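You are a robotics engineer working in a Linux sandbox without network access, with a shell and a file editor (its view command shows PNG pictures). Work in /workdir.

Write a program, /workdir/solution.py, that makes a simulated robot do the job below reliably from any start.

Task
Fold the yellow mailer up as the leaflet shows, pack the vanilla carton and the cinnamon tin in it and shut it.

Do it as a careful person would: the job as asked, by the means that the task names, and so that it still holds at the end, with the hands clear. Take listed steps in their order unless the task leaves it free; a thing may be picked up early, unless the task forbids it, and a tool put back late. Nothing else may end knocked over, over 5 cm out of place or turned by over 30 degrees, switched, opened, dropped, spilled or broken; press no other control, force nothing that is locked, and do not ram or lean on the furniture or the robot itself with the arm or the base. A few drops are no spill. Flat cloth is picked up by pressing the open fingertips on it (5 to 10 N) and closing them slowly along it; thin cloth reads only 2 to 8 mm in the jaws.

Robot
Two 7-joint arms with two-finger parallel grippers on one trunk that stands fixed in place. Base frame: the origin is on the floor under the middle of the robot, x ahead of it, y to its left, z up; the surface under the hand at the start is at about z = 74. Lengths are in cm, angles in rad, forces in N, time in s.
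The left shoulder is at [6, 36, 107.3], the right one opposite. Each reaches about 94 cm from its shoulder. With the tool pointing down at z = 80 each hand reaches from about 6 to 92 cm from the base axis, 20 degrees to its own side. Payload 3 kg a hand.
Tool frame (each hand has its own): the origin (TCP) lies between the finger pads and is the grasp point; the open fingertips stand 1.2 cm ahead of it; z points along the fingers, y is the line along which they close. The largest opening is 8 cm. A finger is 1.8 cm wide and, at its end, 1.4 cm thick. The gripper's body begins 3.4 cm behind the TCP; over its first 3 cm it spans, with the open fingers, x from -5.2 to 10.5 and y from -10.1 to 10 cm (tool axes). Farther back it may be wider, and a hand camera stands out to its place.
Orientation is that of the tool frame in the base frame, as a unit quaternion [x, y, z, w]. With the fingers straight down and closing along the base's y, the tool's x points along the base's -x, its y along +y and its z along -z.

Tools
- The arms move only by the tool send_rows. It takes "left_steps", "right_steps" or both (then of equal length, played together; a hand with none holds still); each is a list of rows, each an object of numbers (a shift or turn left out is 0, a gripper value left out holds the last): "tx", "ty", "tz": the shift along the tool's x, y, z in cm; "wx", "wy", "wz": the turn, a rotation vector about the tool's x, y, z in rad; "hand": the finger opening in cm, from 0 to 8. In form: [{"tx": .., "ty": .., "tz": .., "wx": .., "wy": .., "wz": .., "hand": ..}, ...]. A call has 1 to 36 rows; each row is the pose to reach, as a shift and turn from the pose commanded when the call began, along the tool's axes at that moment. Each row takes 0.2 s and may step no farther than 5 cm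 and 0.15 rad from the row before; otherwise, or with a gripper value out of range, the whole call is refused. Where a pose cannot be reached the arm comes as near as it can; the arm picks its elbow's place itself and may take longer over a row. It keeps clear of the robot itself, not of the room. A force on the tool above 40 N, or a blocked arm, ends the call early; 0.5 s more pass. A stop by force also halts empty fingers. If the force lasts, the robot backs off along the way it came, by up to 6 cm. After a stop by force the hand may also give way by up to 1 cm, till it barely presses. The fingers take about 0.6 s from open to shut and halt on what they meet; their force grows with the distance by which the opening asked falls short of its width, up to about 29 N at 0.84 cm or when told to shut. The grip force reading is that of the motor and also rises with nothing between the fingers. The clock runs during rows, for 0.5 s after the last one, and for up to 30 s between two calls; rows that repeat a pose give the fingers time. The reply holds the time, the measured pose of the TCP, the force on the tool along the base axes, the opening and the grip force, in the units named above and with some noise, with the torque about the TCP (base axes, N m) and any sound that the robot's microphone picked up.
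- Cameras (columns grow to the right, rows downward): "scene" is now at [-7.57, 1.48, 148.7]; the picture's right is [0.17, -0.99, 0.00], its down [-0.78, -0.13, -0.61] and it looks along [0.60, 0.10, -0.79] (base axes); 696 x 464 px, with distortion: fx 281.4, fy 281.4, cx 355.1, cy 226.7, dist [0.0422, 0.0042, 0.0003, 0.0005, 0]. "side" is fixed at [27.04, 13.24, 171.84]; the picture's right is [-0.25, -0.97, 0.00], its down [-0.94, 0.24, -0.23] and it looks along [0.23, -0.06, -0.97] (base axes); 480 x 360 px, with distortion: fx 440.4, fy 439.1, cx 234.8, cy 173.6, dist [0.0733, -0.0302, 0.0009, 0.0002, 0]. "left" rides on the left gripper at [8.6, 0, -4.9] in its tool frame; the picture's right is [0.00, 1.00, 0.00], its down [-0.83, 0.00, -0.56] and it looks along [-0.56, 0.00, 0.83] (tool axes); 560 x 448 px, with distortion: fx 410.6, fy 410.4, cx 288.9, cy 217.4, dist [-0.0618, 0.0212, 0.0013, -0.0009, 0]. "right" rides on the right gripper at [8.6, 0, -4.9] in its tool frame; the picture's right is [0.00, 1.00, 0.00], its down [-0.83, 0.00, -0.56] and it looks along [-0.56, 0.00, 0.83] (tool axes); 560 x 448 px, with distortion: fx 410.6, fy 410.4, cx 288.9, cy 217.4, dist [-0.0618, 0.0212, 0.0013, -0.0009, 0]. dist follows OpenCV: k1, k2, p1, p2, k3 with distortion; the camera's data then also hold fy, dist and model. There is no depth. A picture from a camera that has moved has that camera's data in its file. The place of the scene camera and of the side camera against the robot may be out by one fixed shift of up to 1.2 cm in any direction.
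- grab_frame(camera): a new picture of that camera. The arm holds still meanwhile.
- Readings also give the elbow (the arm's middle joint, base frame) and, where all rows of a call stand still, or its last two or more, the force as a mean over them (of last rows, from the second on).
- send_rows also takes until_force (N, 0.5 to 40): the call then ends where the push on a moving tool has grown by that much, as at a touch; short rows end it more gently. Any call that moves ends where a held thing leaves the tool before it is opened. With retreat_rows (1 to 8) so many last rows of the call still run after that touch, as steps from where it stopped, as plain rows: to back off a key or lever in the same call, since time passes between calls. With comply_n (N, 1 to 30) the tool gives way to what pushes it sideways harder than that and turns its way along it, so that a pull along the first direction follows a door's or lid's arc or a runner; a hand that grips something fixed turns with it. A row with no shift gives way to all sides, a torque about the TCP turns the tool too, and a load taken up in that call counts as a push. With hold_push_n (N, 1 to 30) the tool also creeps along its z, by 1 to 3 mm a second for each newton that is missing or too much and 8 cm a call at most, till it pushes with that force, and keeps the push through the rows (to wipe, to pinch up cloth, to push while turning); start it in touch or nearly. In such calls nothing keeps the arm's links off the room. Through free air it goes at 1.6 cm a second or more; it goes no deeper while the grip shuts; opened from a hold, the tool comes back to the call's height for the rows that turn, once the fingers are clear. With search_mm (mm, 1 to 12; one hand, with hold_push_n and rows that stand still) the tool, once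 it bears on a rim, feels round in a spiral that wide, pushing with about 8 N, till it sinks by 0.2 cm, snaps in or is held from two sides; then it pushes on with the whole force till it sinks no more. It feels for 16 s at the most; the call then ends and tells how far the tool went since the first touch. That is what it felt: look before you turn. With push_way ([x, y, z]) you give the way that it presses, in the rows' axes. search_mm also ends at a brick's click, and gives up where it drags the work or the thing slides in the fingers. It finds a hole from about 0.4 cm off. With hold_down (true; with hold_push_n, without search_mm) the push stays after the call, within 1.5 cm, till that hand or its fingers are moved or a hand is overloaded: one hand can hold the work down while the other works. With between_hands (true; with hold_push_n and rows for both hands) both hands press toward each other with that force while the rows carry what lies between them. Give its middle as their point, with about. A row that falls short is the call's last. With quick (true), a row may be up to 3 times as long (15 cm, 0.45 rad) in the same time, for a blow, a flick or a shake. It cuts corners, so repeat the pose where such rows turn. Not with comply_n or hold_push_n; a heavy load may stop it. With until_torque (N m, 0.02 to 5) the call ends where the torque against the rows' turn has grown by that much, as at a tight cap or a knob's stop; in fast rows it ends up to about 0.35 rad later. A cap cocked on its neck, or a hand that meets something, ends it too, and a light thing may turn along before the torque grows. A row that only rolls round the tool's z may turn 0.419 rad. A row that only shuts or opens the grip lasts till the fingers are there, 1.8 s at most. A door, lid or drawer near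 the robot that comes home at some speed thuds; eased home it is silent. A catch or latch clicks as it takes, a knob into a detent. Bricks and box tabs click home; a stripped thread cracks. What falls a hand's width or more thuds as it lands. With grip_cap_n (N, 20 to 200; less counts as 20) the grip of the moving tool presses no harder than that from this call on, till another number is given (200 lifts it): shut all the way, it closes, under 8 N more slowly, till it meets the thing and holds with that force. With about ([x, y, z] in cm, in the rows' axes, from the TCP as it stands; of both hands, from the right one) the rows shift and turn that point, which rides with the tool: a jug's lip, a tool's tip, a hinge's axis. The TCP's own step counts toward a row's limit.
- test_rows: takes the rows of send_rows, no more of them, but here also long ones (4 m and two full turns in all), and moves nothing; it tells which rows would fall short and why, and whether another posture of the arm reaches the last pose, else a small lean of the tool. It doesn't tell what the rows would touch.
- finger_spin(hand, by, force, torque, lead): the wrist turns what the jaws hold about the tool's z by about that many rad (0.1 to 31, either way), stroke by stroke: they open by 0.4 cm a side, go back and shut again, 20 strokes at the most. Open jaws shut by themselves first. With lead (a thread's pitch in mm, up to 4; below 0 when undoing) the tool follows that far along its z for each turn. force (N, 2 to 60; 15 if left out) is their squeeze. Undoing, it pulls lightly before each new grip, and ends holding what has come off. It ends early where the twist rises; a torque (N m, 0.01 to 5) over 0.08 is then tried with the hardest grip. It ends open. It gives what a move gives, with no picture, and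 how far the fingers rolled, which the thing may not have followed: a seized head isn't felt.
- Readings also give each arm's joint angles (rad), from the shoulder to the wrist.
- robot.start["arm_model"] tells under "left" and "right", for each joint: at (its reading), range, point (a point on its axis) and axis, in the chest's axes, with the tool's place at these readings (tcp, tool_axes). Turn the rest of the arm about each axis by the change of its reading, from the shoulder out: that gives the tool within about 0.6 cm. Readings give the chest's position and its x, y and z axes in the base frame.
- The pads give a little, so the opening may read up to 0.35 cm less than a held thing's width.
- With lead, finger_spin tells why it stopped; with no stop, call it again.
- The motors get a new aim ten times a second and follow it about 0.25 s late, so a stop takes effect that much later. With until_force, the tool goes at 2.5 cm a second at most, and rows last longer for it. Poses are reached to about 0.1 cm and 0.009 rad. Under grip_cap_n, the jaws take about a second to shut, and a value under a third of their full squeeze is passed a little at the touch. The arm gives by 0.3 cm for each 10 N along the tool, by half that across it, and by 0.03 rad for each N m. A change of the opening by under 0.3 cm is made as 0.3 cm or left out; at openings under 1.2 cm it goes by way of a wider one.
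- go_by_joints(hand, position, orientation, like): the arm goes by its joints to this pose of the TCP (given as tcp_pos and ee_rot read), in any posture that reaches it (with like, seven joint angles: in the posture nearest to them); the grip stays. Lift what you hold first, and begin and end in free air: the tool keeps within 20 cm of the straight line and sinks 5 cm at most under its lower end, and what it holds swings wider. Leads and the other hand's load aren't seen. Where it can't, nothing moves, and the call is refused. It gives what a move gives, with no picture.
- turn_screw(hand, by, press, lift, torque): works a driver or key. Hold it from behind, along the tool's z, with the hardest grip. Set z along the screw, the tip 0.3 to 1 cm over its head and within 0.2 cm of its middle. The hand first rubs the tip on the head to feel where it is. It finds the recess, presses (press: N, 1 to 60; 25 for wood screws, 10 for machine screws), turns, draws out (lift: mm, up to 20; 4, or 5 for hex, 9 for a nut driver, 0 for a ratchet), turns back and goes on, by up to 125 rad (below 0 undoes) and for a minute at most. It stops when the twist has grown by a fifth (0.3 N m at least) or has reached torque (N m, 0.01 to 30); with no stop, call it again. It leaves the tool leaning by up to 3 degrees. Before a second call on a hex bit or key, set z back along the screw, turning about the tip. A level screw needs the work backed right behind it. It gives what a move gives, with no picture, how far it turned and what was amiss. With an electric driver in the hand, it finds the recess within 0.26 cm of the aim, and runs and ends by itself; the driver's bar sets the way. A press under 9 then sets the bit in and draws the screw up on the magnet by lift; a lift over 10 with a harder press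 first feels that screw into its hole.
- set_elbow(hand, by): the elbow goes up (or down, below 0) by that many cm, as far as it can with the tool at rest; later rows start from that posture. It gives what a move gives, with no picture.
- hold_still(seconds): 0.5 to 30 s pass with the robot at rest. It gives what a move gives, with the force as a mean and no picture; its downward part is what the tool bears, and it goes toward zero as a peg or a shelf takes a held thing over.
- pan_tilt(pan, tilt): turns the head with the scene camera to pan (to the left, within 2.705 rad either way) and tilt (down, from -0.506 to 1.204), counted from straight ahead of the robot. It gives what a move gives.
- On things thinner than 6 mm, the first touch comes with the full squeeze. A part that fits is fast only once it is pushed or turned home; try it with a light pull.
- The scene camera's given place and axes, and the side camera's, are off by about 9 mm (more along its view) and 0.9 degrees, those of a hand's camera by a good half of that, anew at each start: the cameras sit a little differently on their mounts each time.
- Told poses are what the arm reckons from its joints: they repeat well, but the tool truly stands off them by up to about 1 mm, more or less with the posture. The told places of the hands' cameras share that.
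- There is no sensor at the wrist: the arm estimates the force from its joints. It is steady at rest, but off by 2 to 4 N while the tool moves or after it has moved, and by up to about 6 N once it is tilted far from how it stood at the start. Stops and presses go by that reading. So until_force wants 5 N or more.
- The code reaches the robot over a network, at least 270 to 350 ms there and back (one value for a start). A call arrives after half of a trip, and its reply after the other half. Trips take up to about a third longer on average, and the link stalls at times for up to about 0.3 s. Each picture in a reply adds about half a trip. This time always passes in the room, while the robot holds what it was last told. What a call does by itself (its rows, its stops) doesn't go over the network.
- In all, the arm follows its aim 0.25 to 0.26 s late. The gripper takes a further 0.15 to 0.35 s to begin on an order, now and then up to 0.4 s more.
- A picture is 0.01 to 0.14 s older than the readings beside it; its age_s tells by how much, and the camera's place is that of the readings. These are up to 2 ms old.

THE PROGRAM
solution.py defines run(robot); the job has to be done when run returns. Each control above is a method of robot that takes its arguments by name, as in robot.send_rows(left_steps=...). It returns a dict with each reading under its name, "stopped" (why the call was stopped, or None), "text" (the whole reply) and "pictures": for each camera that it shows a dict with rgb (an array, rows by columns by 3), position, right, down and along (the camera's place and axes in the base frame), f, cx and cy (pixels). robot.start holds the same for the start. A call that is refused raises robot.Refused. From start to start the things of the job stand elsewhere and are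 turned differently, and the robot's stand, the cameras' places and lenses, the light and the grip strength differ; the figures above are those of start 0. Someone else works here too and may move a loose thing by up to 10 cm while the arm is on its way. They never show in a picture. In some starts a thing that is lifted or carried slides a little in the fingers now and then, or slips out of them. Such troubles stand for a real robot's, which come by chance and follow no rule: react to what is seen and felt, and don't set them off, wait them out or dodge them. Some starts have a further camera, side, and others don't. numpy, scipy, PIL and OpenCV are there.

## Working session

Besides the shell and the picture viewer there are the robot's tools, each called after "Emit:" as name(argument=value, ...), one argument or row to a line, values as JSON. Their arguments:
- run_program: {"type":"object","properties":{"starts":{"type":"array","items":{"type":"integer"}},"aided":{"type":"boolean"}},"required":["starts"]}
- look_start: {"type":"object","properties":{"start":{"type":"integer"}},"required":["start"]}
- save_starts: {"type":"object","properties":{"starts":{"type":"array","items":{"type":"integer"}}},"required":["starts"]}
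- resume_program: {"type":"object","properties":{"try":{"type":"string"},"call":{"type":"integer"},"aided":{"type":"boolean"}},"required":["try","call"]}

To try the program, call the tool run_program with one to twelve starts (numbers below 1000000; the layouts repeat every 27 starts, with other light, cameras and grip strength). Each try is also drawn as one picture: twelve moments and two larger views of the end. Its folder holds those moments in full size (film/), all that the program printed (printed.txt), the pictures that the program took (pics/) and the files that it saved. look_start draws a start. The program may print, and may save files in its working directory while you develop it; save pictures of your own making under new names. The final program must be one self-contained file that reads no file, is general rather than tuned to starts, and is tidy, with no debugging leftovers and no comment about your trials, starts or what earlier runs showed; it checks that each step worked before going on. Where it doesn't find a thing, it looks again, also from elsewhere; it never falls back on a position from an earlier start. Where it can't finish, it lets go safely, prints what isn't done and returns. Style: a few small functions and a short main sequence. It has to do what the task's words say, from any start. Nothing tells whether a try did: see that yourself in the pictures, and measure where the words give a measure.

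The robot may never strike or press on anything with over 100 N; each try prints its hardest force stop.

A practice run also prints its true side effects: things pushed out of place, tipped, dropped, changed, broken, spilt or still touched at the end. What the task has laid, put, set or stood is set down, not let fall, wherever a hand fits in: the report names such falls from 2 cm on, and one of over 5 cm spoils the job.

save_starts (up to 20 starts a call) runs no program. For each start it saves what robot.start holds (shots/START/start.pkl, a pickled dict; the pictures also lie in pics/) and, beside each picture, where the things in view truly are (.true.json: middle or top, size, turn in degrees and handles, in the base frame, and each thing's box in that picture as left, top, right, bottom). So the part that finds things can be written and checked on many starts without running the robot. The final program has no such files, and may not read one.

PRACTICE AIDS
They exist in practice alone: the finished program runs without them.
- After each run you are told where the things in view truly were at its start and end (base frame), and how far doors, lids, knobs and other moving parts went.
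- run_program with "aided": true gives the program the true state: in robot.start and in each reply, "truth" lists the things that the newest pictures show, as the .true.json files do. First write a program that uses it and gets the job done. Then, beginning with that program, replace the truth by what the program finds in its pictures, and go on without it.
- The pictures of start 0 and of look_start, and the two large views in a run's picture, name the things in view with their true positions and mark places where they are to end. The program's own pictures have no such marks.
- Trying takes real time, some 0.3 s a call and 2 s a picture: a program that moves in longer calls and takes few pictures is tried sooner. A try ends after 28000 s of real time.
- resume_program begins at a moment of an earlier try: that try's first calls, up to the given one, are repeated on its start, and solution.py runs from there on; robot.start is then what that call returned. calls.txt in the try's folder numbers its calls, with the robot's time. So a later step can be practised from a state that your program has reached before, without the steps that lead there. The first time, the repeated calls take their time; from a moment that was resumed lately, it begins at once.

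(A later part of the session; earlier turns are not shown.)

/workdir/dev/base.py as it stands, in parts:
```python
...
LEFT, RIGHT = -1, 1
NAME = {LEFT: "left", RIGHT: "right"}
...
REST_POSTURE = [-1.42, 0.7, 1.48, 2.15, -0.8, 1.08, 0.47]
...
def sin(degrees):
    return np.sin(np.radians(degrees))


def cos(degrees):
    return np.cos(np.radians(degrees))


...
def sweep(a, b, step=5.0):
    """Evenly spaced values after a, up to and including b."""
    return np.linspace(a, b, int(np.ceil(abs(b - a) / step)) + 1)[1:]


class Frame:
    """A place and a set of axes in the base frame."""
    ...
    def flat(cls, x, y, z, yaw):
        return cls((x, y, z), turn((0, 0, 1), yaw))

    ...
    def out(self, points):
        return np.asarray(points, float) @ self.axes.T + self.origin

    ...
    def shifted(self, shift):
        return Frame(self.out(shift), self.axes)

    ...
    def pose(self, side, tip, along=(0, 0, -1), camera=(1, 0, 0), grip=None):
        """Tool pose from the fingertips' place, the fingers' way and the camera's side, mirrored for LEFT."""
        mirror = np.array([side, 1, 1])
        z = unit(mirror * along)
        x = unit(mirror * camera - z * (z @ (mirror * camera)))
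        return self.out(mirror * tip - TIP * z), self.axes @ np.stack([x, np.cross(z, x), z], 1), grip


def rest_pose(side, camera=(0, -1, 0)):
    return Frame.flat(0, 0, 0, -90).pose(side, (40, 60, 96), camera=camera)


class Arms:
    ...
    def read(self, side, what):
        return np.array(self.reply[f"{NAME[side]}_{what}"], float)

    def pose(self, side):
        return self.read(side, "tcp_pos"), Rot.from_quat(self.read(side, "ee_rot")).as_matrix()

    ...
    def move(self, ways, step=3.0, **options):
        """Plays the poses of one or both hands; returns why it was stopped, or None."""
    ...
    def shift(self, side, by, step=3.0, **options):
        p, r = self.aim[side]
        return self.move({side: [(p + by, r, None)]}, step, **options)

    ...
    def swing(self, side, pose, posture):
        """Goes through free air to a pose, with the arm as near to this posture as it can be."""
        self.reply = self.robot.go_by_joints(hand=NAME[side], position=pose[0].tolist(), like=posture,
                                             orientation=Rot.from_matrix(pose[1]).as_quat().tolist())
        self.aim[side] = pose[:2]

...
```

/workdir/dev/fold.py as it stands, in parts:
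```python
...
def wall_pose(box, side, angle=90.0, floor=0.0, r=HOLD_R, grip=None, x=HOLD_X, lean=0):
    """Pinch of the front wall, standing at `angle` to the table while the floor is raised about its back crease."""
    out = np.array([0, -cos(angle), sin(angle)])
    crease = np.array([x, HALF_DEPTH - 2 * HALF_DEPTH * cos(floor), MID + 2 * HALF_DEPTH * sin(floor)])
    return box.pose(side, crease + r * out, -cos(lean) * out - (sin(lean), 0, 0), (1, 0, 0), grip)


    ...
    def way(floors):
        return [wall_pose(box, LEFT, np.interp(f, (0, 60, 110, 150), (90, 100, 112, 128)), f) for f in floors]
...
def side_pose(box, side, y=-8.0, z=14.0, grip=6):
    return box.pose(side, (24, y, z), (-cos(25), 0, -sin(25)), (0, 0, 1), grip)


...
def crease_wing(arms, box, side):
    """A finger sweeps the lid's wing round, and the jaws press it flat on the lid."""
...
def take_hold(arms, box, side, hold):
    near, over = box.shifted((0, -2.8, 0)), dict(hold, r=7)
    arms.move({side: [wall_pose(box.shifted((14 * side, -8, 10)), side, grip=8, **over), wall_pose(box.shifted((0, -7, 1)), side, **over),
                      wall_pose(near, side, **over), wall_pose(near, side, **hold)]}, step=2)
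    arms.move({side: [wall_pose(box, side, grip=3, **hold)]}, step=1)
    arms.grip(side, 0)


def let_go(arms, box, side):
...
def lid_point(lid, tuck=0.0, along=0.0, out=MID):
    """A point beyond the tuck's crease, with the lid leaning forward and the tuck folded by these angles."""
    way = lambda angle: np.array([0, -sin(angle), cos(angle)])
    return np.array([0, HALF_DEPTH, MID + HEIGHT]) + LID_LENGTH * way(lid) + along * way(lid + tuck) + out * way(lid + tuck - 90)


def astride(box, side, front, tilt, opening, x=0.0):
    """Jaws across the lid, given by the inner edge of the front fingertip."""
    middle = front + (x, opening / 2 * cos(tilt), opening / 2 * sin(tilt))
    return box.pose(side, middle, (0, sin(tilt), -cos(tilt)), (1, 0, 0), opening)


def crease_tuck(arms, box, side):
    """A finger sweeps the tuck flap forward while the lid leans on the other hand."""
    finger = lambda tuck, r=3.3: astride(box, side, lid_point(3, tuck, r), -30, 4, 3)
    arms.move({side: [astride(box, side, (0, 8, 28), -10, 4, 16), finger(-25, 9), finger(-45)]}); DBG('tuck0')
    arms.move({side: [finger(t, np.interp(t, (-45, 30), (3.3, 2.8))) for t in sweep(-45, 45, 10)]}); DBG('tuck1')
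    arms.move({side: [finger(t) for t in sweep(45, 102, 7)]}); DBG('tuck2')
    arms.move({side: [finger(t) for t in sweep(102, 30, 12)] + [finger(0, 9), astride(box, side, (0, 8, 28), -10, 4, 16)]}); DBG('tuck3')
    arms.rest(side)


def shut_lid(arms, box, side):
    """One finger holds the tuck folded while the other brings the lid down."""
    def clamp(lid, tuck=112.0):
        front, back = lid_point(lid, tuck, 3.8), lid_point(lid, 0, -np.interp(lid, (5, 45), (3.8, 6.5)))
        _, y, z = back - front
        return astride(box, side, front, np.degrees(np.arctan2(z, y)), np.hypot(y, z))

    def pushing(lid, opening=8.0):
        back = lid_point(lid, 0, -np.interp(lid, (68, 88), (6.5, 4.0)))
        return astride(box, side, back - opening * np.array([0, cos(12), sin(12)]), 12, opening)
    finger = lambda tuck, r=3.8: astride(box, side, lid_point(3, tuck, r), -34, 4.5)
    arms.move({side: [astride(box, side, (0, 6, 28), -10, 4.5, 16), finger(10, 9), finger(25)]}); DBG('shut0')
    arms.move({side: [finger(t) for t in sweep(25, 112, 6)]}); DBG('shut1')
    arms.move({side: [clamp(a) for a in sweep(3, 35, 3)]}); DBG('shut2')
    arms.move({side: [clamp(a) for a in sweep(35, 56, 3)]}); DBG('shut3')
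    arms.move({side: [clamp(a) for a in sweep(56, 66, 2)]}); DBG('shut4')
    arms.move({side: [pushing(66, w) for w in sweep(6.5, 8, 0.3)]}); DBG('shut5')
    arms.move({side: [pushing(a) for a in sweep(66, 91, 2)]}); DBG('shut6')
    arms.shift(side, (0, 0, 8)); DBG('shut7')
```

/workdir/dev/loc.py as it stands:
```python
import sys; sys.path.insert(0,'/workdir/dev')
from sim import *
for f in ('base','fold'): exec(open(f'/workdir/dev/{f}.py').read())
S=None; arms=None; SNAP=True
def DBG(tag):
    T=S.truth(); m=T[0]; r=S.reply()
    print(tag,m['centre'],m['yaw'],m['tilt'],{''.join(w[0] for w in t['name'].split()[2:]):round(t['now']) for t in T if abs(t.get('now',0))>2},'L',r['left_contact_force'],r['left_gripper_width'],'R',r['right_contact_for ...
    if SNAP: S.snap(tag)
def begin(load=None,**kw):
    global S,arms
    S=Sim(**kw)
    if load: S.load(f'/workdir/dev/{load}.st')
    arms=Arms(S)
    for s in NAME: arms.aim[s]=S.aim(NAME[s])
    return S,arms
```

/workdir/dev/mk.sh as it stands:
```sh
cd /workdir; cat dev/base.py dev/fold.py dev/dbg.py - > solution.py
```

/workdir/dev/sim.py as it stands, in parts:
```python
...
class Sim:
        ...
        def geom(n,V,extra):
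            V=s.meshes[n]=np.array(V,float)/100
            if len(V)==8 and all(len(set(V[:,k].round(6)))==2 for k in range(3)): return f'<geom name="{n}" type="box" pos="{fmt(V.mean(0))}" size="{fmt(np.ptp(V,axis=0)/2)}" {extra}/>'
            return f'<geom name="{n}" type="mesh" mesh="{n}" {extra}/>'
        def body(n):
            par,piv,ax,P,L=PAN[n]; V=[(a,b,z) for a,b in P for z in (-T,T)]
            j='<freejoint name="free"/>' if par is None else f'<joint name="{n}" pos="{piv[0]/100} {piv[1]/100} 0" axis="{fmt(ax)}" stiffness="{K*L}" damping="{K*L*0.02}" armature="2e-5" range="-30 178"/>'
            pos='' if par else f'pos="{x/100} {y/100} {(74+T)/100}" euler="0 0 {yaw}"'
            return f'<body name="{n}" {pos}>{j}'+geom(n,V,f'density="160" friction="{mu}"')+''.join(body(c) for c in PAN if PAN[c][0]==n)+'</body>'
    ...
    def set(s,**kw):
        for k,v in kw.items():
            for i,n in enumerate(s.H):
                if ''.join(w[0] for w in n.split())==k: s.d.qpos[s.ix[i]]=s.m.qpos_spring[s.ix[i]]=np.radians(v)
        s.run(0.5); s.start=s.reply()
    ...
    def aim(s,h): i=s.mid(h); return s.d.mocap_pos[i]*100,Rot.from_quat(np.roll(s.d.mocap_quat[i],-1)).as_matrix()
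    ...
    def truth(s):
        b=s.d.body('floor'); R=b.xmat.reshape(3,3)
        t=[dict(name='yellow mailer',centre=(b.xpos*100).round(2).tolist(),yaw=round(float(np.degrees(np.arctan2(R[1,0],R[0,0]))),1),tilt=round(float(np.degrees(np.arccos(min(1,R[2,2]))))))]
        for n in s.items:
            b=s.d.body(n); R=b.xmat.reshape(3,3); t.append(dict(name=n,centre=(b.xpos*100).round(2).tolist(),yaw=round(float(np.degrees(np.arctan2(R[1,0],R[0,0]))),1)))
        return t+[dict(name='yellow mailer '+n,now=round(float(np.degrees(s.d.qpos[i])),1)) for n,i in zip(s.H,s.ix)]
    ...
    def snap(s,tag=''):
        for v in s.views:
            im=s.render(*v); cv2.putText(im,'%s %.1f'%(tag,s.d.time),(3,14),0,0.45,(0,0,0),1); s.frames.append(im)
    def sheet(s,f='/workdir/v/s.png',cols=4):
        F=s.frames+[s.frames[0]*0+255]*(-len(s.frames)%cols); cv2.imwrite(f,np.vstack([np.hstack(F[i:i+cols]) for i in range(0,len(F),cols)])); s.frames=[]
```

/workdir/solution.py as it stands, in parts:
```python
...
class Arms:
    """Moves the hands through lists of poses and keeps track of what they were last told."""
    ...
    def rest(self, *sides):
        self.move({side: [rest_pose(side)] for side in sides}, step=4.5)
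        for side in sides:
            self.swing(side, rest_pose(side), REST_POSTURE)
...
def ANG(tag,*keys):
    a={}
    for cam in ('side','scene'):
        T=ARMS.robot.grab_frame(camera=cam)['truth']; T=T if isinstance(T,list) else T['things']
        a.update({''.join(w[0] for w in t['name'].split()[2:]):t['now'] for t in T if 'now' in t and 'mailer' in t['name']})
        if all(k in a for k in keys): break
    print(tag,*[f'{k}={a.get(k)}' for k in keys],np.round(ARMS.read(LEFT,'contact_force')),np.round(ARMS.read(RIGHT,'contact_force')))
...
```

```bash
cd /workdir && sed -i 's/    middle = front + (x, opening/    middle = np.array(front) + (x, opening/' dev/fold.py && cat > dev/t4.py <<'E'
exec(open('/workdir/dev/loc.py').read())
S,arms=begin(x=52,y=-2); pl=Frame.flat(52,-2,74,-90); S.views=((70,20,(380,320),8,(0,0,10)),)
S.set(fw=90,bw=90,lfe=90,lbe=90,rfe=90,rbe=90,low=90,row=90,lwt=90,rwt=90,liw=90,riw=90)
for s in NAME: arms.swing(s,rest_pose(s),REST_POSTURE)
take_hold(arms,pl,RIGHT,dict(x=5.5,lean=20)); DBG('held')
SNAP=False;crease_wing(arms,pl,LEFT);SNAP=True
crease_tuck(arms,pl,LEFT)
let_go(arms,pl,RIGHT); DBG('free')
take_hold(arms,pl,LEFT,dict(x=4,lean=-5)); DBG('held')
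SNAP=False;crease_wing(arms,pl,RIGHT);SNAP=True
let_go(arms,pl,LEFT); DBG('free')
shut_lid(arms,pl,RIGHT)
S.sheet(cols=5)
E
time python3 dev/t4.py | sed -e "s/'fw': [0-9]*, 'bw': [0-9]*,//" -e "s/'[lr][fb]e': [0-9]*,//g" -e "s/'[lr][oi]w': [0-9]*,\?//g" -e "s/'[lr]wt': [0-9]*,//g" | tr -s ' ' | paste - - | cut -c1-330
```

```text
held [52.0, -2.0, 74.14] -90.0 0 { } L [0.0, 0.0, 0.0] 8.0 R [0.0, -0.0, -0.0] 0.27 left right	 hits {'r:padp>fw': 7, 'r:padn>fw': 7} {'left': (0.88, 4), 'right': (0.21, 4)}
wing0 [52.0, -2.0, 74.14] -90.0 0 { } L [0.0, 0.0, 0.0] 7.0 R [0.0, -0.1, -0.0] 0.27 left right	 hits {'r:padp>fw': 7, 'r:padn>fw': 7} {'left': (0.19, 2)}
wing2 [52.03, -2.12, 74.21] -90.6 0 { 'l': -3, 'llw': 145, } L [0.7, 3.7, -0.0] 2.39 R [-1.3, -4.3, 1.1] 0.27 left right	 hits {'r:padp>fw': 16, 'r:padn>fw': 16, 'r:body>l': 3, 'l:slp>llw': 0, 'l:padp>llw': 8, 'r:body>rlw': 0, 'l:padn>l': 4} {'left': (0.16, 2)}
wing3 [52.0, -2.06, 74.21] -90.3 0 { 'llw': 180, } L [0.7, 2.4, 0.4] 0.27 R [-1.0, -2.6, 1.9] 0.27 left right	 hits {'l:padn>l': 7, 'l:padp>llw': 5, 'r:padp>fw': 12, 'r:padn>fw': 12, 'l:padp>l': 6, 'l:padn>llw': 4} {'left': (0.16, 2)}
wing4 [51.99, -1.97, 74.19] -90.0 0 { 'llw': 102, } L [0.0, 0.0, 0.0] 3.2 R [-0.2, 1.6, 2.4] 0.27 left right	 hits {'l:padp>l': 4, 'l:padn>l': 6, 'l:padp>llw': 5, 'l:padn>llw': 3, 'r:padp>fw': 11, 'r:padn>fw': 11} {'left': (0.16, 2)}
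tuck0 [51.99, -1.97, 74.19] -90.0 0 { 'llw': 102, } L [0.0, 0.0, 0.0] 4.0 R [-0.2, 1.6, 2.4] 0.27 left right	 hits {'r:padp>fw': 8, 'r:padn>fw': 8} {'left': (0.33, 2)}
tuck1 [51.93, -1.97, 74.24] -89.6 1 { 'l': 5, 'tf': 48, 'llw': 102, } L [2.6, 0.4, 0.3] 3.97 R [-3.8, 0.3, 2.7] 0.27 left right	 hits {'r:padp>fw': 10, 'r:padn>fw': 10, 'l:padn>tf': 1, 'r:body>l': 4} {'left': (0.51, 2)}
tuck2 [51.95, -1.97, 74.14] -89.8 0 { 'l': 5, 'tf': 92, 'llw': 102, } L [1.7, 6.2, 17.5] 4.11 R [-2.6, 1.6, 2.2] 0.27 left right	 hits {'l:padn>tf': 9, 'r:padp>fw': 9, 'r:padn>fw': 9, 'r:body>l': 6, 'r:body>tf': 9} {'left': (0.52, 2)}
tuck3 [51.99, -1.97, 74.19] -90.0 0 { 'tf': 49, 'llw': 102, } L [0.0, 0.0, 0.0] 4.0 R [-0.5, 1.5, 2.5] 0.27 left right	 hits {'l:padn>tf': 9, 'r:padp>fw': 10, 'r:padn>fw': 9, 'r:body>l': 5, 'r:body>tf': 6} {'left': (0.53, 2)}
open [51.99, -1.99, 74.14] -90.0 0 { 'tf': 49, 'llw': 102, } L [0.0, 0.0, 0.0] 4.0 R [0.0, 0.0, 0.0] 2.0 left right	 hits {'r:padp>fw': 8, 'r:padn>fw': 8} {'left': (0.8, 2), 'right': (0.59, 2)}
up [51.99, -1.99, 74.14] -90.0 0 { 'tf': 49, 'llw': 102, } L [0.0, 0.0, 0.0] 4.0 R [0.0, 0.0, 0.0] 8.0 left right	 hits {} {'right': (0.55, 4)}
free [51.99, -1.99, 74.14] -90.0 0 { 'tf': 49, 'llw': 102, } L [0.0, 0.0, 0.0] 4.0 R [0.0, 0.0, 0.0] 8.0 left right	 hits {} {'right': (0.2, 4)}
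held [52.0, -1.99, 74.14] -90.0 0 { 'tf': 49, 'llw': 102, } L [-0.1, 0.0, -0.0] 0.27 R [0.0, 0.0, 0.0] 8.0 left right	 hits {'l:padp>fw': 7, 'l:padn>fw': 7} {'left': (0.39, 4)}
wing0 [52.0, -1.99, 74.14] -90.0 0 { 'tf': 49, 'llw': 102, } L [-0.1, 0.0, -0.0] 0.27 R [0.0, 0.0, 0.0] 7.0 left right	 hits {'l:padp>fw': 7, 'l:padn>fw': 7} {'right': (0.23, 2)}
wing2 [52.02, -1.87, 74.19] -89.4 0 { 'l': -3, 'tf': 49, 'llw': 102, 'rlw': 146, } L [-0.9, 4.5, 1.6] 0.27 R [0.6, -3.5, -0.1] 2.39 left right	 hits {'l:padp>fw': 14, 'l:padn>fw': 14, 'r:sln>rlw': 1, 'l:body>l': 2, 'r:padn>rlw': 7, 'r:padp>l': 4} {'right': (0.2, 2)}
wing3 [52.0, -1.94, 74.18] -89.7 0 { 'tf': 49, 'llw': 102, 'rlw': 180, } L [-0.9, 2.6, 1.6] 0.27 R [0.3, -2.7, 0.3] 0.27 left right	 hits {'r:padp>l': 7, 'r:padn>rlw': 5, 'l:padp>fw': 12, 'l:padn>fw': 12, 'r:padn>l': 6, 'r:padp>rlw': 4} {'right': (0.2, 2)}
wing4 [52.0, -2.01, 74.17] -90.0 0 { 'tf': 49, 'llw': 102, 'rlw': 102, } L [0.0, -0.8, 1.1] 0.27 R [0.0, 0.0, 0.0] 3.2 left right	 hits {'r:padp>l': 7, 'r:padn>l': 6, 'r:padp>rlw': 4, 'r:padn>rlw': 5, 'l:padp>fw': 10, 'l:padn>fw': 10} {'right': (0.2, 2)}
open [52.0, -2.0, 74.14] -90.1 0 { 'tf': 49, 'llw': 102, 'rlw': 102, } L [0.0, 0.0, 0.0] 2.0 R [0.0, 0.0, 0.0] 3.2 left right	 hits {'l:padp>fw': 8, 'l:padn>fw': 8} {'right': (0.36, 2), 'left': (0.79, 2)}
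up [52.0, -2.0, 74.14] -90.1 0 { 'tf': 49, 'llw': 102, 'rlw': 102, } L [-0.0, 0.0, -0.0] 8.0 R [0.0, 0.0, 0.0] 3.2 left right	 hits {'l:body>tf': 0} {'left': (0.8, 2)}
free [52.0, -2.0, 74.14] -90.1 0 { 'tf': 49, 'llw': 102, 'rlw': 102, } L [0.0, 0.0, 0.0] 8.0 R [0.0, 0.0, 0.0] 3.2 left right	 hits {'l:body>tf': 0} {'left': (0.4, 4)}
shut0 [52.0, -2.0, 74.14] -90.1 0 { 'tf': 49, 'llw': 102, 'rlw': 102, } L [0.0, 0.0, 0.0] 8.0 R [0.0, 0.0, 0.0] 4.5 left right	 hits {} {'right': (0.54, 2)}
shut1 [52.67, -2.0, 76.62] -90.0 28 { 'l': 54, 'tf': 61, 'llw': 102, 'rlw': 102, } L [0.0, 0.0, 0.0] 8.0 R [-0.4, 0.0, 2.6] 4.53 left right	 hits {'r:padp>tf': 1, 'r:padn>l': 2} {'right': (0.5, 2)}
shut2 [54.62, -1.99, 74.14] -90.0 0 { 'l': 52, 'tf': 57, 'llw': 102, 'rlw': 102, } L [0.0, 0.0, 0.0] 8.0 R [-1.0, -0.2, 1.4] 5.87 left right	 hits {'r:padn>l': 2, 'r:padp>tf': 1} {'right': (0.54, 2)}
shut3 [54.62, -1.99, 74.14] -90.0 0 { 'l': 69, 'tf': 55, 'llw': 102, 'rlw': 102, } L [0.0, 0.0, 0.0] 8.0 R [0.1, -0.0, 0.8] 6.39 left right	 hits {'r:padn>l': 1, 'r:padp>tf': 1} {'right': (0.63, 2)}
shut4 [54.62, -1.99, 74.14] -90.0 0 { 'l': 76, 'tf': 55, 'llw': 102, 'rlw': 102, } L [0.0, 0.0, 0.0] 8.0 R [0.0, -0.0, 0.9] 6.39 left right	 hits {'r:padp>tf': 0} {'right': (0.75, 2)}
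shut5 [54.53, -2.0, 74.14] -90.0 0 { 'l': 74, 'tf': 53, 'llw': 102, 'rlw': 102, } L [0.0, 0.0, 0.0] 8.0 R [0.8, -0.0, 1.2] 8.02 left right	 hits {'r:padp>tf': 0, 'r:padn>l': 1} {'right': (0.81, 2)}
shut6 [51.92, -1.99, 74.14] -90.0 0 { 'l': 87, 'tf': 42, 'llw': 102, 'rlw': 102, } L [0.0, 0.0, 0.0] 8.0 R [3.2, 0.0, 9.9] 8.08 left right	 hits {'r:padn>l': 5, 'r:padp>tf': 0} {'right': (0.79, 4)}
shut7 [51.71, -1.99, 74.14] -90.0 0 { 'l': 49, 'tf': 49, 'llw': 102, 'rlw': 102, } L [0.0, 0.0, 0.0] 8.0 R [0.0, 0.0, 0.0] 8.0 left right	 hits {'r:padn>l': 5, 'r:padp>tf': 0} {'right': (0.75, 4)}
real	0m12.513s
user	0m12.590s
sys	0m0.075s
```

```bash
cd /workdir && cat > dev/t5.py <<'E'
exec(open('/workdir/dev/loc.py').read())
import itertools
pl=Frame.flat(52,-2,74,-90)
def trial(a1,L,S2,psi,mu,padmu,dy=0,rest=53,mass=0.0,tau0=-34,show=False):
    global S,arms
    items=[('tin',(6,4,1.7),(52,-2),0,mass)] if mass else []
    S,arms=begin(x=52+dy,y=-2,mu=mu,items=items); S.check=False; S.views=((90,5,(300,300),9,(0,0,10)),)
    if mass: S.d.qpos[S.m.jnt_qposadr[S.m.body('tin').jntadr[0]]+2]+=0.003
    for n in ('p','n'): S.m.geom('right:pad'+n).friction[0]=padmu
    S.set(fw=90,bw=90,lfe=90,lbe=90,rfe=90,rbe=90,low=90,row=90,lwt=90,rwt=90,liw=90,riw=90,llw=97,rlw=97,tf=rest)
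    box,side=pl,RIGHT; out=[]
    def log():
        T=S.truth(); g={t['name'][14:]:t.get('now') for t in T}; out.append('%.1f/%d a%d t%d'%(T[0]['centre'][0]-52-dy,T[0]['tilt'],g['lid'],g['tuck flap']))
        if show: S.snap()
    def clamp(lid,tuck,Sd):
        front, back = lid_point(lid, tuck, L), lid_point(lid, 0, -Sd)
        _, y, z = back - front
        return astride(box, side, front, np.degrees(np.arctan2(z, y)), np.hypot(y, z))
    first=lambda t,r=L: clamp(np.interp(t,(50,psi),(0,a1)),t,L)
    arms.swing(side,astride(box,side,lid_point(0,20,8),-34,5),REST_POSTURE)
    end=clamp(a1,psi,L); w=end[2]; tau1=a1-(180-psi)/2+0
    f=lambda t:astride(box,side,lid_point(np.interp(t,(50,psi),(0,a1)),t,L),np.interp(t,(50,psi),(tau0,tau1)),w)
    arms.move({side:[f(25)]}); arms.move({side:[f(t) for t in sweep(25,80,5)]}); log()
    arms.move({side:[f(t) for t in sweep(80,psi,4)]}); log()
    for a,b in ((a1,50),(50,60),(60,66)):
        arms.move({side:[clamp(x,psi,np.interp(x,(a1,55),(L,S2))) for x in sweep(a,b,3)]}); log()
    print(dict(a1=a1,L=L,S2=S2,psi=psi,mu=mu,pad=padmu,m=mass,dy=dy).values().__repr__()[13:-2],' | '.join(out))
if __name__=='__main__':
  for a1,S2,padmu,mass in itertools.product((20,35),(3.8,6.5),(0.55,1.0),(0,0.07)): trial(a1,3.8,S2,114,0.55,padmu,mass=mass)
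E
time python3 dev/t5.py
```

```text
20, 3.8, 3.8, 114, 0.55, 0.55, 0, 0 0.0/0 a14 t71 | 0.5/23 a58 t71 | 3.1/0 a61 t60 | 3.1/0 a68 t61 | 3.1/0 a72 t61
20, 3.8, 3.8, 114, 0.55, 0.55, 0.07, 0 0.0/0 a14 t71 | 0.4/19 a53 t78 | 2.6/0 a61 t65 | 2.6/0 a69 t63 | 2.6/0 a74 t63
20, 3.8, 3.8, 114, 0.55, 1.0, 0, 0 0.0/0 a13 t75 | 0.6/26 a63 t64 | 3.0/1 a62 t58 | 3.0/0 a69 t59 | 3.0/0 a73 t60
20, 3.8, 3.8, 114, 0.55, 1.0, 0.07, 0 0.0/0 a13 t75 | 0.4/21 a57 t73 | 2.5/0 a60 t67 | 2.6/0 a69 t65 | 2.6/0 a74 t64
20, 3.8, 6.5, 114, 0.55, 0.55, 0, 0 0.0/0 a14 t71 | 0.5/23 a58 t71 | 2.9/0 a63 t55 | 2.9/0 a70 t57 | 2.9/0 a74 t59
20, 3.8, 6.5, 114, 0.55, 0.55, 0.07, 0 0.0/0 a14 t71 | 0.4/19 a53 t78 | 2.4/0 a62 t65 | 2.4/0 a70 t64 | 2.4/0 a75 t64
20, 3.8, 6.5, 114, 0.55, 1.0, 0, 0 0.0/0 a13 t75 | 0.6/26 a63 t64 | 2.8/0 a63 t56 | 2.8/0 a71 t57 | 2.8/0 a74 t59
20, 3.8, 6.5, 114, 0.55, 1.0, 0.07, 0 0.0/0 a13 t75 | 0.4/21 a57 t73 | 2.4/0 a62 t64 | 2.4/0 a70 t63 | 2.4/0 a75 t63
35, 3.8, 3.8, 114, 0.55, 0.55, 0, 0 0.0/0 a20 t74 | 0.4/21 a68 t72 | 3.1/0 a61 t59 | 3.1/0 a68 t61 | 3.1/0 a72 t62
35, 3.8, 3.8, 114, 0.55, 0.55, 0.07, 0 0.0/0 a20 t74 | 0.3/17 a63 t79 | 2.7/0 a61 t64 | 2.7/0 a69 t63 | 2.7/0 a74 t62
35, 3.8, 3.8, 114, 0.55, 1.0, 0, 0 0.0/1 a21 t73 | 0.5/24 a72 t66 | 3.0/0 a62 t59 | 3.0/0 a69 t59 | 3.0/0 a73 t60
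35, 3.8, 3.8, 114, 0.55, 1.0, 0.07, 0 0.0/0 a20 t75 | 0.4/20 a67 t73 | 2.6/0 a60 t66 | 2.6/0 a68 t65 | 2.6/0 a73 t64
35, 3.8, 6.5, 114, 0.55, 0.55, 0, 0 0.0/0 a20 t74 | 0.4/21 a68 t72 | 3.1/0 a64 t53 | 3.1/0 a71 t53 | 3.1/1 a75 t54
35, 3.8, 6.5, 114, 0.55, 0.55, 0.07, 0 0.0/0 a20 t74 | 0.3/17 a63 t79 | 2.5/0 a62 t63 | 2.5/0 a70 t61 | 2.5/0 a75 t61
35, 3.8, 6.5, 114, 0.55, 1.0, 0, 0 0.0/1 a21 t73 | 0.5/24 a72 t66 | 3.2/0 a64 t53 | 3.2/0 a71 t53 | 3.2/1 a75 t53
35, 3.8, 6.5, 114, 0.55, 1.0, 0.07, 0 0.0/0 a20 t75 | 0.4/20 a67 t73 | 2.5/0 a62 t63 | 2.5/0 a70 t61 | 2.5/0 a75 t60
real	0m17.718s
user	0m17.649s
sys	0m0.115s
```

```bash
cd /workdir && python3 - <<'E'
s=open('dev/fold.py').read()
a=s.index('def shut_lid'); 
s=s[:a]+'''def press_pose(box, side, lift):
    """Both fingertips on top of a side wall, clear of the lid's way."""
    return box.pose(side, (8.1, -1, 7.12 + lift), (-cos(10), 0, -sin(10)), (0, 0, 1), 6)


def press(arms, box, side):
    arms.move({side: [side_pose(box, side, 0), press_pose(box.shifted((3 * side, 0, 0)), side, 1.5), press_pose(box, side, 0.4)]})
    arms.move({side: [press_pose(box, side, -0.45)]}, step=0.1); DBG('press')


def insert_tuck(arms, box, side, folded=114.0):
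    """One finger holds the tuck folded while the other brings the lid down, until the tuck is behind the front wall."""
    def finger(tuck, r=3.5):
        lid = np.interp(tuck, (50, folded), (0, 15))
        return astride(box, side, lid_point(lid, tuck, r), -20, 4.2)

    def clamp(lid):
        front, back = lid_point(lid, folded, 3.5), lid_point(lid, 0, -np.interp(lid, (15, 55), (3.7, 5.0)))
        _, y, z = back - front
        return astride(box, side, front, np.degrees(np.arctan2(z, y)), np.hypot(y, z))
    arms.move({side: [astride(box, side, (0, 6, 28), -10, 4.5, 16), finger(10, 9), finger(20)]}); DBG('shut0')
    arms.move({side: [finger(t) for t in sweep(20, folded, 6)]}); DBG('shut1')
    arms.move({side: [clamp(a) for a in sweep(15, 40, 3)]}); DBG('shut2')
    arms.move({side: [clamp(a) for a in sweep(40, 56, 3)]}); DBG('shut3')
    arms.move({side: [clamp(a) for a in sweep(56, 67, 2)]}); DBG('shut4')
    arms.move({side: [lid_push(box, side, 67, w) for w in sweep(5.2, 7.5, 0.3)]}); DBG('shut5')


def lid_push(box, side, lid, opening=7.5):
    back = lid_point(lid, 0, -np.interp(lid, (68, 88), (5.0, 4.0)))
    return astride(box, side, back - opening * np.array([0, cos(16), sin(16)]), 16, opening)


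def shut_lid(arms, box, side):
    press(arms, box, -side)
    insert_tuck(arms, box, side)
    arms.move({-side: [press_pose(box, -side, 1), side_pose(box, -side, 0)]}, step=1.5); DBG('off')
    arms.move({side: [lid_push(box, side, a) for a in sweep(67, 91, 2)]}); DBG('shut6')
    arms.shift(side, (0, 0, 8)); DBG('shut7')
'''
s=s.replace('sweep(45, 102, 7)','sweep(45, 96, 7)').replace('sweep(102, 30, 12)','sweep(96, 30, 12)')
open('dev/fold.py','w').write(s)
E
cat > dev/f.sh <<'E'
sed -e "s/'[fb]w': [0-9]*,//g" -e "s/'[lr][fb]e': [0-9]*,//g" -e "s/'[lr][oi]w': [0-9]*,\?//g" -e "s/'[lr]wt': [0-9]*,//g" -e "s/'//g" -e "s/left right//"| tr -s ' ' | paste - - | cut -c1-260
E
cat > dev/t4.py <<'E'
exec(open('/workdir/dev/loc.py').read())
S,arms=begin(x=52,y=-2); pl=Frame.flat(52,-2,74,-90); S.views=((-60,20,(380,320),8,(0,0,10)),)
S.set(fw=90,bw=90,lfe=90,lbe=90,rfe=90,rbe=90,low=90,row=90,lwt=90,rwt=90,liw=90,riw=90,llw=97,rlw=97,tf=50)
for s in NAME: arms.swing(s,rest_pose(s),REST_POSTURE)
shut_lid(arms,pl,LEFT)
S.sheet(cols=5)
E
python3 dev/t4.py | sh dev/f.sh
```

```text
press [52.0, -2.0, 74.14] -90.0 0 { tf: 50, llw: 97, rlw: 97, } L [0.0, 0.0, 0.0] 8.0 R [-0.0, 2.2, 23.2] 6.0 right left	 hits {r:padp>rwt: 6, r:padn>rwt: 6} {left: (0.88, 4), right: (0.16, 2)}
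shut0 [52.0, -2.0, 74.14] -90.0 0 { tf: 50, llw: 97, rlw: 97, } L [0.0, 0.0, 0.0] 4.2 R [0.0, 2.2, 23.2] 6.0 right left	 hits {r:padp>rwt: 6, r:padn>rwt: 6} {left: (0.6, 2)}
shut1 [52.0, -2.0, 74.14] -90.0 0 { l: 19, tf: 111, llw: 97, rlw: 97, } L [-2.5, 0.1, 4.2] 4.25 R [-0.0, 1.8, 23.2] 6.0 right left	 hits {r:padp>rwt: 6, r:padn>rwt: 6, l:padn>tf: 2} {left: (0.57, 2)}
shut2 [52.0, -2.01, 74.14] -90.1 0 { l: 44, tf: 110, llw: 97, rlw: 97, } L [-3.8, -0.1, 3.0] 4.73 R [-0.3, 1.7, 23.3] 6.0 right left	 hits {l:padn>tf: 2, r:padp>rwt: 6, r:padn>rwt: 6} {left: (0.58, 2)}
shut3 [52.01, -1.99, 74.14] -90.1 0 { l: 59, tf: 110, llw: 97, rlw: 97, } L [-4.4, 1.3, 2.0] 5.08 R [-0.4, 2.3, 23.4] 6.0 right left	 hits {l:padn>tf: 2, r:padp>rwt: 6, r:padn>rwt: 6} {left: (0.7, 2)}
shut4 [52.01, -1.98, 74.14] -90.1 0 { l: 70, tf: 110, llw: 97, rlw: 97, } L [-4.7, 2.2, 1.3] 5.08 R [-0.3, 2.2, 23.4] 6.01 right left	 hits {l:padn>tf: 2, r:padp>rwt: 6, r:padn>rwt: 6} {left: (0.78, 2)}
shut5 [52.01, -1.99, 74.14] -90.0 0 { l: 70, tf: 100, llw: 97, rlw: 97, } L [0.0, 0.0, 0.0] 7.5 R [0.6, 1.7, 23.4] 6.01 right left	 hits {l:padn>tf: 2, r:padp>rwt: 6, r:padn>rwt: 6} {left: (0.82, 2)}
off [52.01, -1.99, 74.14] -90.0 0 { l: 70, tf: 100, llw: 97, rlw: 97, } L [0.0, 0.0, 0.0] 7.5 R [0.0, 0.0, 0.0] 6.0 right left	 hits {r:padp>rwt: 6, r:padn>rwt: 6} {right: (0.18, 2)}
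shut6 [51.32, -1.99, 74.14] -90.0 0 { l: 89, tf: 90, llw: 97, rlw: 97, } L [1.3, -0.0, 2.3] 7.53 R [0.0, 0.0, 0.0] 6.0 right left	 hits {l:padp>l: 2} {left: (0.8, 2)}
shut7 [51.31, -1.99, 74.14] -90.0 0 { l: 89, tf: 90, llw: 97, rlw: 97, } L [0.0, 0.0, 0.0] 7.5 R [0.0, 0.0, 0.0] 6.0 right left	 hits {l:padp>l: 1} {left: (0.82, 4)}
```

```bash
cd /workdir && sed -i 's/back = lid_point(lid, 0, -np.interp(lid, (68, 88), (5.0, 4.0)))/back = lid_point(lid, 0, -5.0)/' dev/fold.py && cat > dev/dry.py <<'E'
import sys,io,contextlib; sys.path.insert(0,'/workdir/dev')
import sim,re
src=open('/workdir/solution.py').read(); g={}; exec(src,g)
for k in ('DBG','ANG','SHOT'): g[k]=lambda *a,**k:None
S=sim.Sim(); S.physics=False; S.check=False
with contextlib.redirect_stdout(io.StringIO()): g['run'](S)
print('dry ok')
E
sh dev/mk.sh <<'E'
def run(robot):
    global ARMS,QUIET
    ARMS=arms=Arms(robot); pl=Frame.flat(52,-2,74,-90); QUIET=('wing0','wing2','wing3','tuck0','shut0')
    arms.aim[RIGHT]=wall_pose(pl,RIGHT,lean=20,x=5.5)[:2]
    crease_tuck(arms,pl,LEFT)
    let_go(arms,pl,RIGHT); DBG('free')
    take_hold(arms,pl,LEFT,dict(x=4,lean=-5)); DBG('held')
    crease_wing(arms,pl,RIGHT)
    let_go(arms,pl,LEFT); DBG('free')
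    shut_lid(arms,pl,LEFT)
    arms.rest(LEFT,RIGHT); ANG('end','l','tf')
E
python3 dev/dry.py
```

```text
dry ok
```

Emit:
resume_program(
  try="038_start22",
  call=186,
  aided=true,
)

```text
start 22: the program ran to its end; ended at 545 s after 61 calls; force stops 3, the hardest at 50 N; side effects: none; picture: runs/045_start22/film.png
truly, at the start (base frame, cm): yellow mailer middle [51.7, -6.1, 74.1], turned -86.0 degrees; vanilla carton middle [58.1, 21.1, 74.8], turned 19.0 degrees; yellow mailer inside top [52.1, -6.1, 74.3], turned -86.0 degrees; cinnamon tin middle [72.9, -24.5, 74.8], turned -99.0 degrees; yellow mailer left inner wall middle [50.4, 12.2, 74.1], turned to 0.0 degrees (shut 90.0, open 0.0); yellow mailer left wall top middle [50.7, 9.0, 74.1], turned to 0.0 degrees (shut 90.0, open 0.0); yellow mailer right inner wall middle [52.9, -24.4, 74.1], turned to 0.0 degrees (shut 90.0, open 0.0); yellow mailer left back ear middle [59.1, 5.3, 74.1], turned to 0.0 degrees (shut 90.0, open 0.0); yellow mailer right wall top middle [52.7, -21.1, 74.1], turned to 0.0 degrees (shut 90.0, open 0.0); yellow mailer left outer wall middle [50.9, 5.7, 74.1], turned to -0.0 degrees (shut 90.0, open 0.0); yellow mailer right back ear middle [60.6, -16.4, 74.1], turned to 0.0 degrees (shut 90.0, open 0.0); yellow mailer right outer wall middle [52.4, -17.9, 74.1], turned to -0.0 degrees (shut 90.0, open 0.0); yellow mailer left lid wing middle [67.6, 4.9, 74.1], turned to 0.0 degrees (shut 90.0, open 0.0); yellow mailer right lid wing middle [68.9, -14.8, 74.1], turned to 0.0 degrees (shut 90.0, open 0.0); yellow mailer left front ear middle [42.7, 4.2, 74.1], turned to -0.0 degrees (shut 90.0, open 0.0); yellow mailer right front ear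 middle [44.2, -17.5, 74.1], turned to -0.0 degrees (shut 90.0, open 0.0)
truly, at the end (base frame, cm): yellow mailer middle [52.0, -2.0, 74.1], turned -89.0 degrees; vanilla carton middle [74.0, 24.0, 74.8], turned 0.0 degrees; cinnamon tin middle [72.9, -24.5, 74.8], turned -99.0 degrees; hinge pin middle [60.7, 41.5, 74.8], turned -90.0 degrees; shredding drum middle [57.5, -54.5, 79.5], turned -90.0 degrees; grater housing middle [67.5, -54.0, 79.0], turned -90.0 degrees; heat dial middle [70.5, 38.5, 74.8], turned -90.0 degrees; drip tray middle [61.7, 51.0, 75.0], turned -90.0 degrees; yellow dish middle [47.0, -54.0, 76.1], turned -90.0 degrees; overflow ring middle [77.0, 48.5, 74.5], turned -90.0 degrees; grater column middle [48.5, -66.0, 77.7], turned -90.0 degrees; yellow mailer right wall top middle [52.2, -10.5, 80.0], turned to 90.8 degrees (shut 90.0, open 0.0); yellow mailer right outer wall middle [52.2, -10.8, 77.1], turned to 89.5 degrees (shut 90.0, open 0.0); yellow mailer right inner wall middle [52.2, -10.1, 77.1], turned to 88.6 degrees (shut 90.0, open 0.0); yellow mailer left wall top middle [51.8, 6.5, 80.1], turned to 81.3 degrees (shut 90.0, open 0.0); yellow mailer left outer wall middle [51.8, 6.9, 77.1], turned to 89.6 degrees (shut 90.0, open 0.0)
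truly, parts that move: yellow mailer left inner wall turns from 90 (shut) to 0 (open) degrees: 0 at the start, 0 to 98 on the way, 98 at the end; yellow mailer left wall top turns from 90 (shut) to 0 (open) degrees: 0 at the start, 0 to 81.3 on the way, 81.3 at the end; yellow mailer right inner wall turns from 90 (shut) to 0 (open) degrees: 0 at the start, 0 to 97.5 on the way, 88.6 at the end; yellow mailer left back ear turns from 90 (shut) to 0 (open) degrees: 0 at the start, 0 to 89.5 on the way, 89.5 at the end; yellow mailer right wall top turns from 90 (shut) to 0 (open) degrees: 0 at the start, 0 to 90.8 on the way, 90.8 at the end; yellow mailer left outer wall turns from 90 (shut) to 0 (open) degrees: -0 at the start, -0 to 89.6 on the way, 89.6 at the end; yellow mailer right back ear turns from 90 (shut) to 0 (open) degrees: 0 at the start, 0 to 0 on the way, 0 at the end; yellow mailer right outer wall turns from 90 (shut) to 0 (open) degrees: -0 at the start, -0 to 89.9 on the way, 89.5 at the end
tuck1 [51.9, -1.9, 74.3] -89.0 1 bw=90 fw=90 l=9 lfe=90 liw=98 llw=97 lwt=81 riw=98 row=90 rwt=82 tf=19 L [6, 4, 7] 3.98 R [-5, -1, 1] 0.28
  ! 424.0 'stopped in row 8 (left hand): the force on the tool passed  ['stopped in row 8 (left hand): the force on the tool passed its limit at 42 N (the readings are from after the stop); the commanded pose is now the measured one']
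tuck2 [51.6, -1.9, 74.3] -89.0 1 l=4 tf=42 L [4, 1, 5] 4.0 R [-1, -1, -2] 0.28
tuck3 [51.6, -1.9, 74.2] -89.0 0 l=1 lbe=90 low=90 L [0, -1, -1] 4.0 R [0, -1, 0] 0.28
open [51.6, -2.0, 74.1] -89.0 0  L [-1, 0, 0] 4.0 R [1, 1, 0] 1.99
up [51.6, -2.0, 74.1] -89.0 0 tf=26 L [0, 1, 0] 4.0 R [0, 0, -1] 8.01
free [51.6, -2.0, 74.1] -89.0 0  L [1, -1, 1] 4.0 R [1, 0, 2] 8.01
held [52.0, -2.0, 74.2] -90.0 0  L [1, 0, -1] 0.28 R [0, -1, 1] 8.01
wing4 [52.0, -2.0, 74.2] -90.0 0 rlw=102 L [0, 0, -1] 0.28 R [-1, 4, 1] 3.22
open [52.0, -2.0, 74.1] -90.0 0 l=-1 L [0, 0, -1] 1.99 R [1, 0, -1] 3.22
up [52.0, -2.0, 74.1] -90.0 0  L [0, 1, 0] 8.01 R [0, -1, 0] 3.22
free [52.0, -2.0, 74.1] -90.0 0  L [0, 2, -1] 8.01 R [0, 0, 0] 3.22
press [52.0, -2.0, 74.1] -90.0 0 riw=96 rwt=84 L [0, 1, -1] 8.01 R [1, 4, 13] 6.02
  ! 515.9 'stopped in row 13 (left hand): the force on the tool passed ['stopped in row 13 (left hand): the force on the tool passed its limit at 48 N (the readings are from after the stop); the commanded pose is now the measured one']
shut1 [52.0, -2.1, 74.1] -90.0 0 l=5 riw=92 rwt=87 tf=67 L [-2, 3, 2] 4.23 R [-3, 2, 4] 6.02
  ! 517.8 'stopped in row 3 (left hand): the force on the tool passed  ['stopped in row 3 (left hand): the force on the tool passed its limit at 50 N (the readings are from after the stop); the commanded pose is now the measured one']
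shut2 [52.0, -2.1, 74.1] -90.0 0 tf=69 L [0, 0, 2] 4.28 R [-4, 3, 4] 6.02
shut3 [52.2, -2.0, 74.1] -90.0 0 l=55 riw=90 rwt=89 tf=111 L [-1, 1, 4] 5.01 R [-2, 4, 4] 6.02
shut4 [52.4, -2.0, 74.1] -90.0 0 l=67 tf=109 L [-1, 1, 3] 4.98 R [-2, 5, 4] 6.02
shut5 [52.1, -1.9, 74.1] -89.0 0 rwt=91 tf=104 L [2, 1, 1] 7.53 R [-2, 5, 4] 6.02
off [52.0, -1.9, 74.1] -89.0 0  L [1, 2, 1] 7.5 R [-1, 4, 0] 6.02
shut6 [52.0, -2.0, 74.1] -89.0 0 l=90 tf=90 L [0, 0, 4] 7.53 R [-1, 3, 0] 6.02
shut7 [52.0, -2.0, 74.1] -89.0 0  L [1, -1, 0] 7.5 R [-1, 3, 0] 6.02
end l=None tf=None [ 0. -2.  0.] [ 1. -1.  1.]
```

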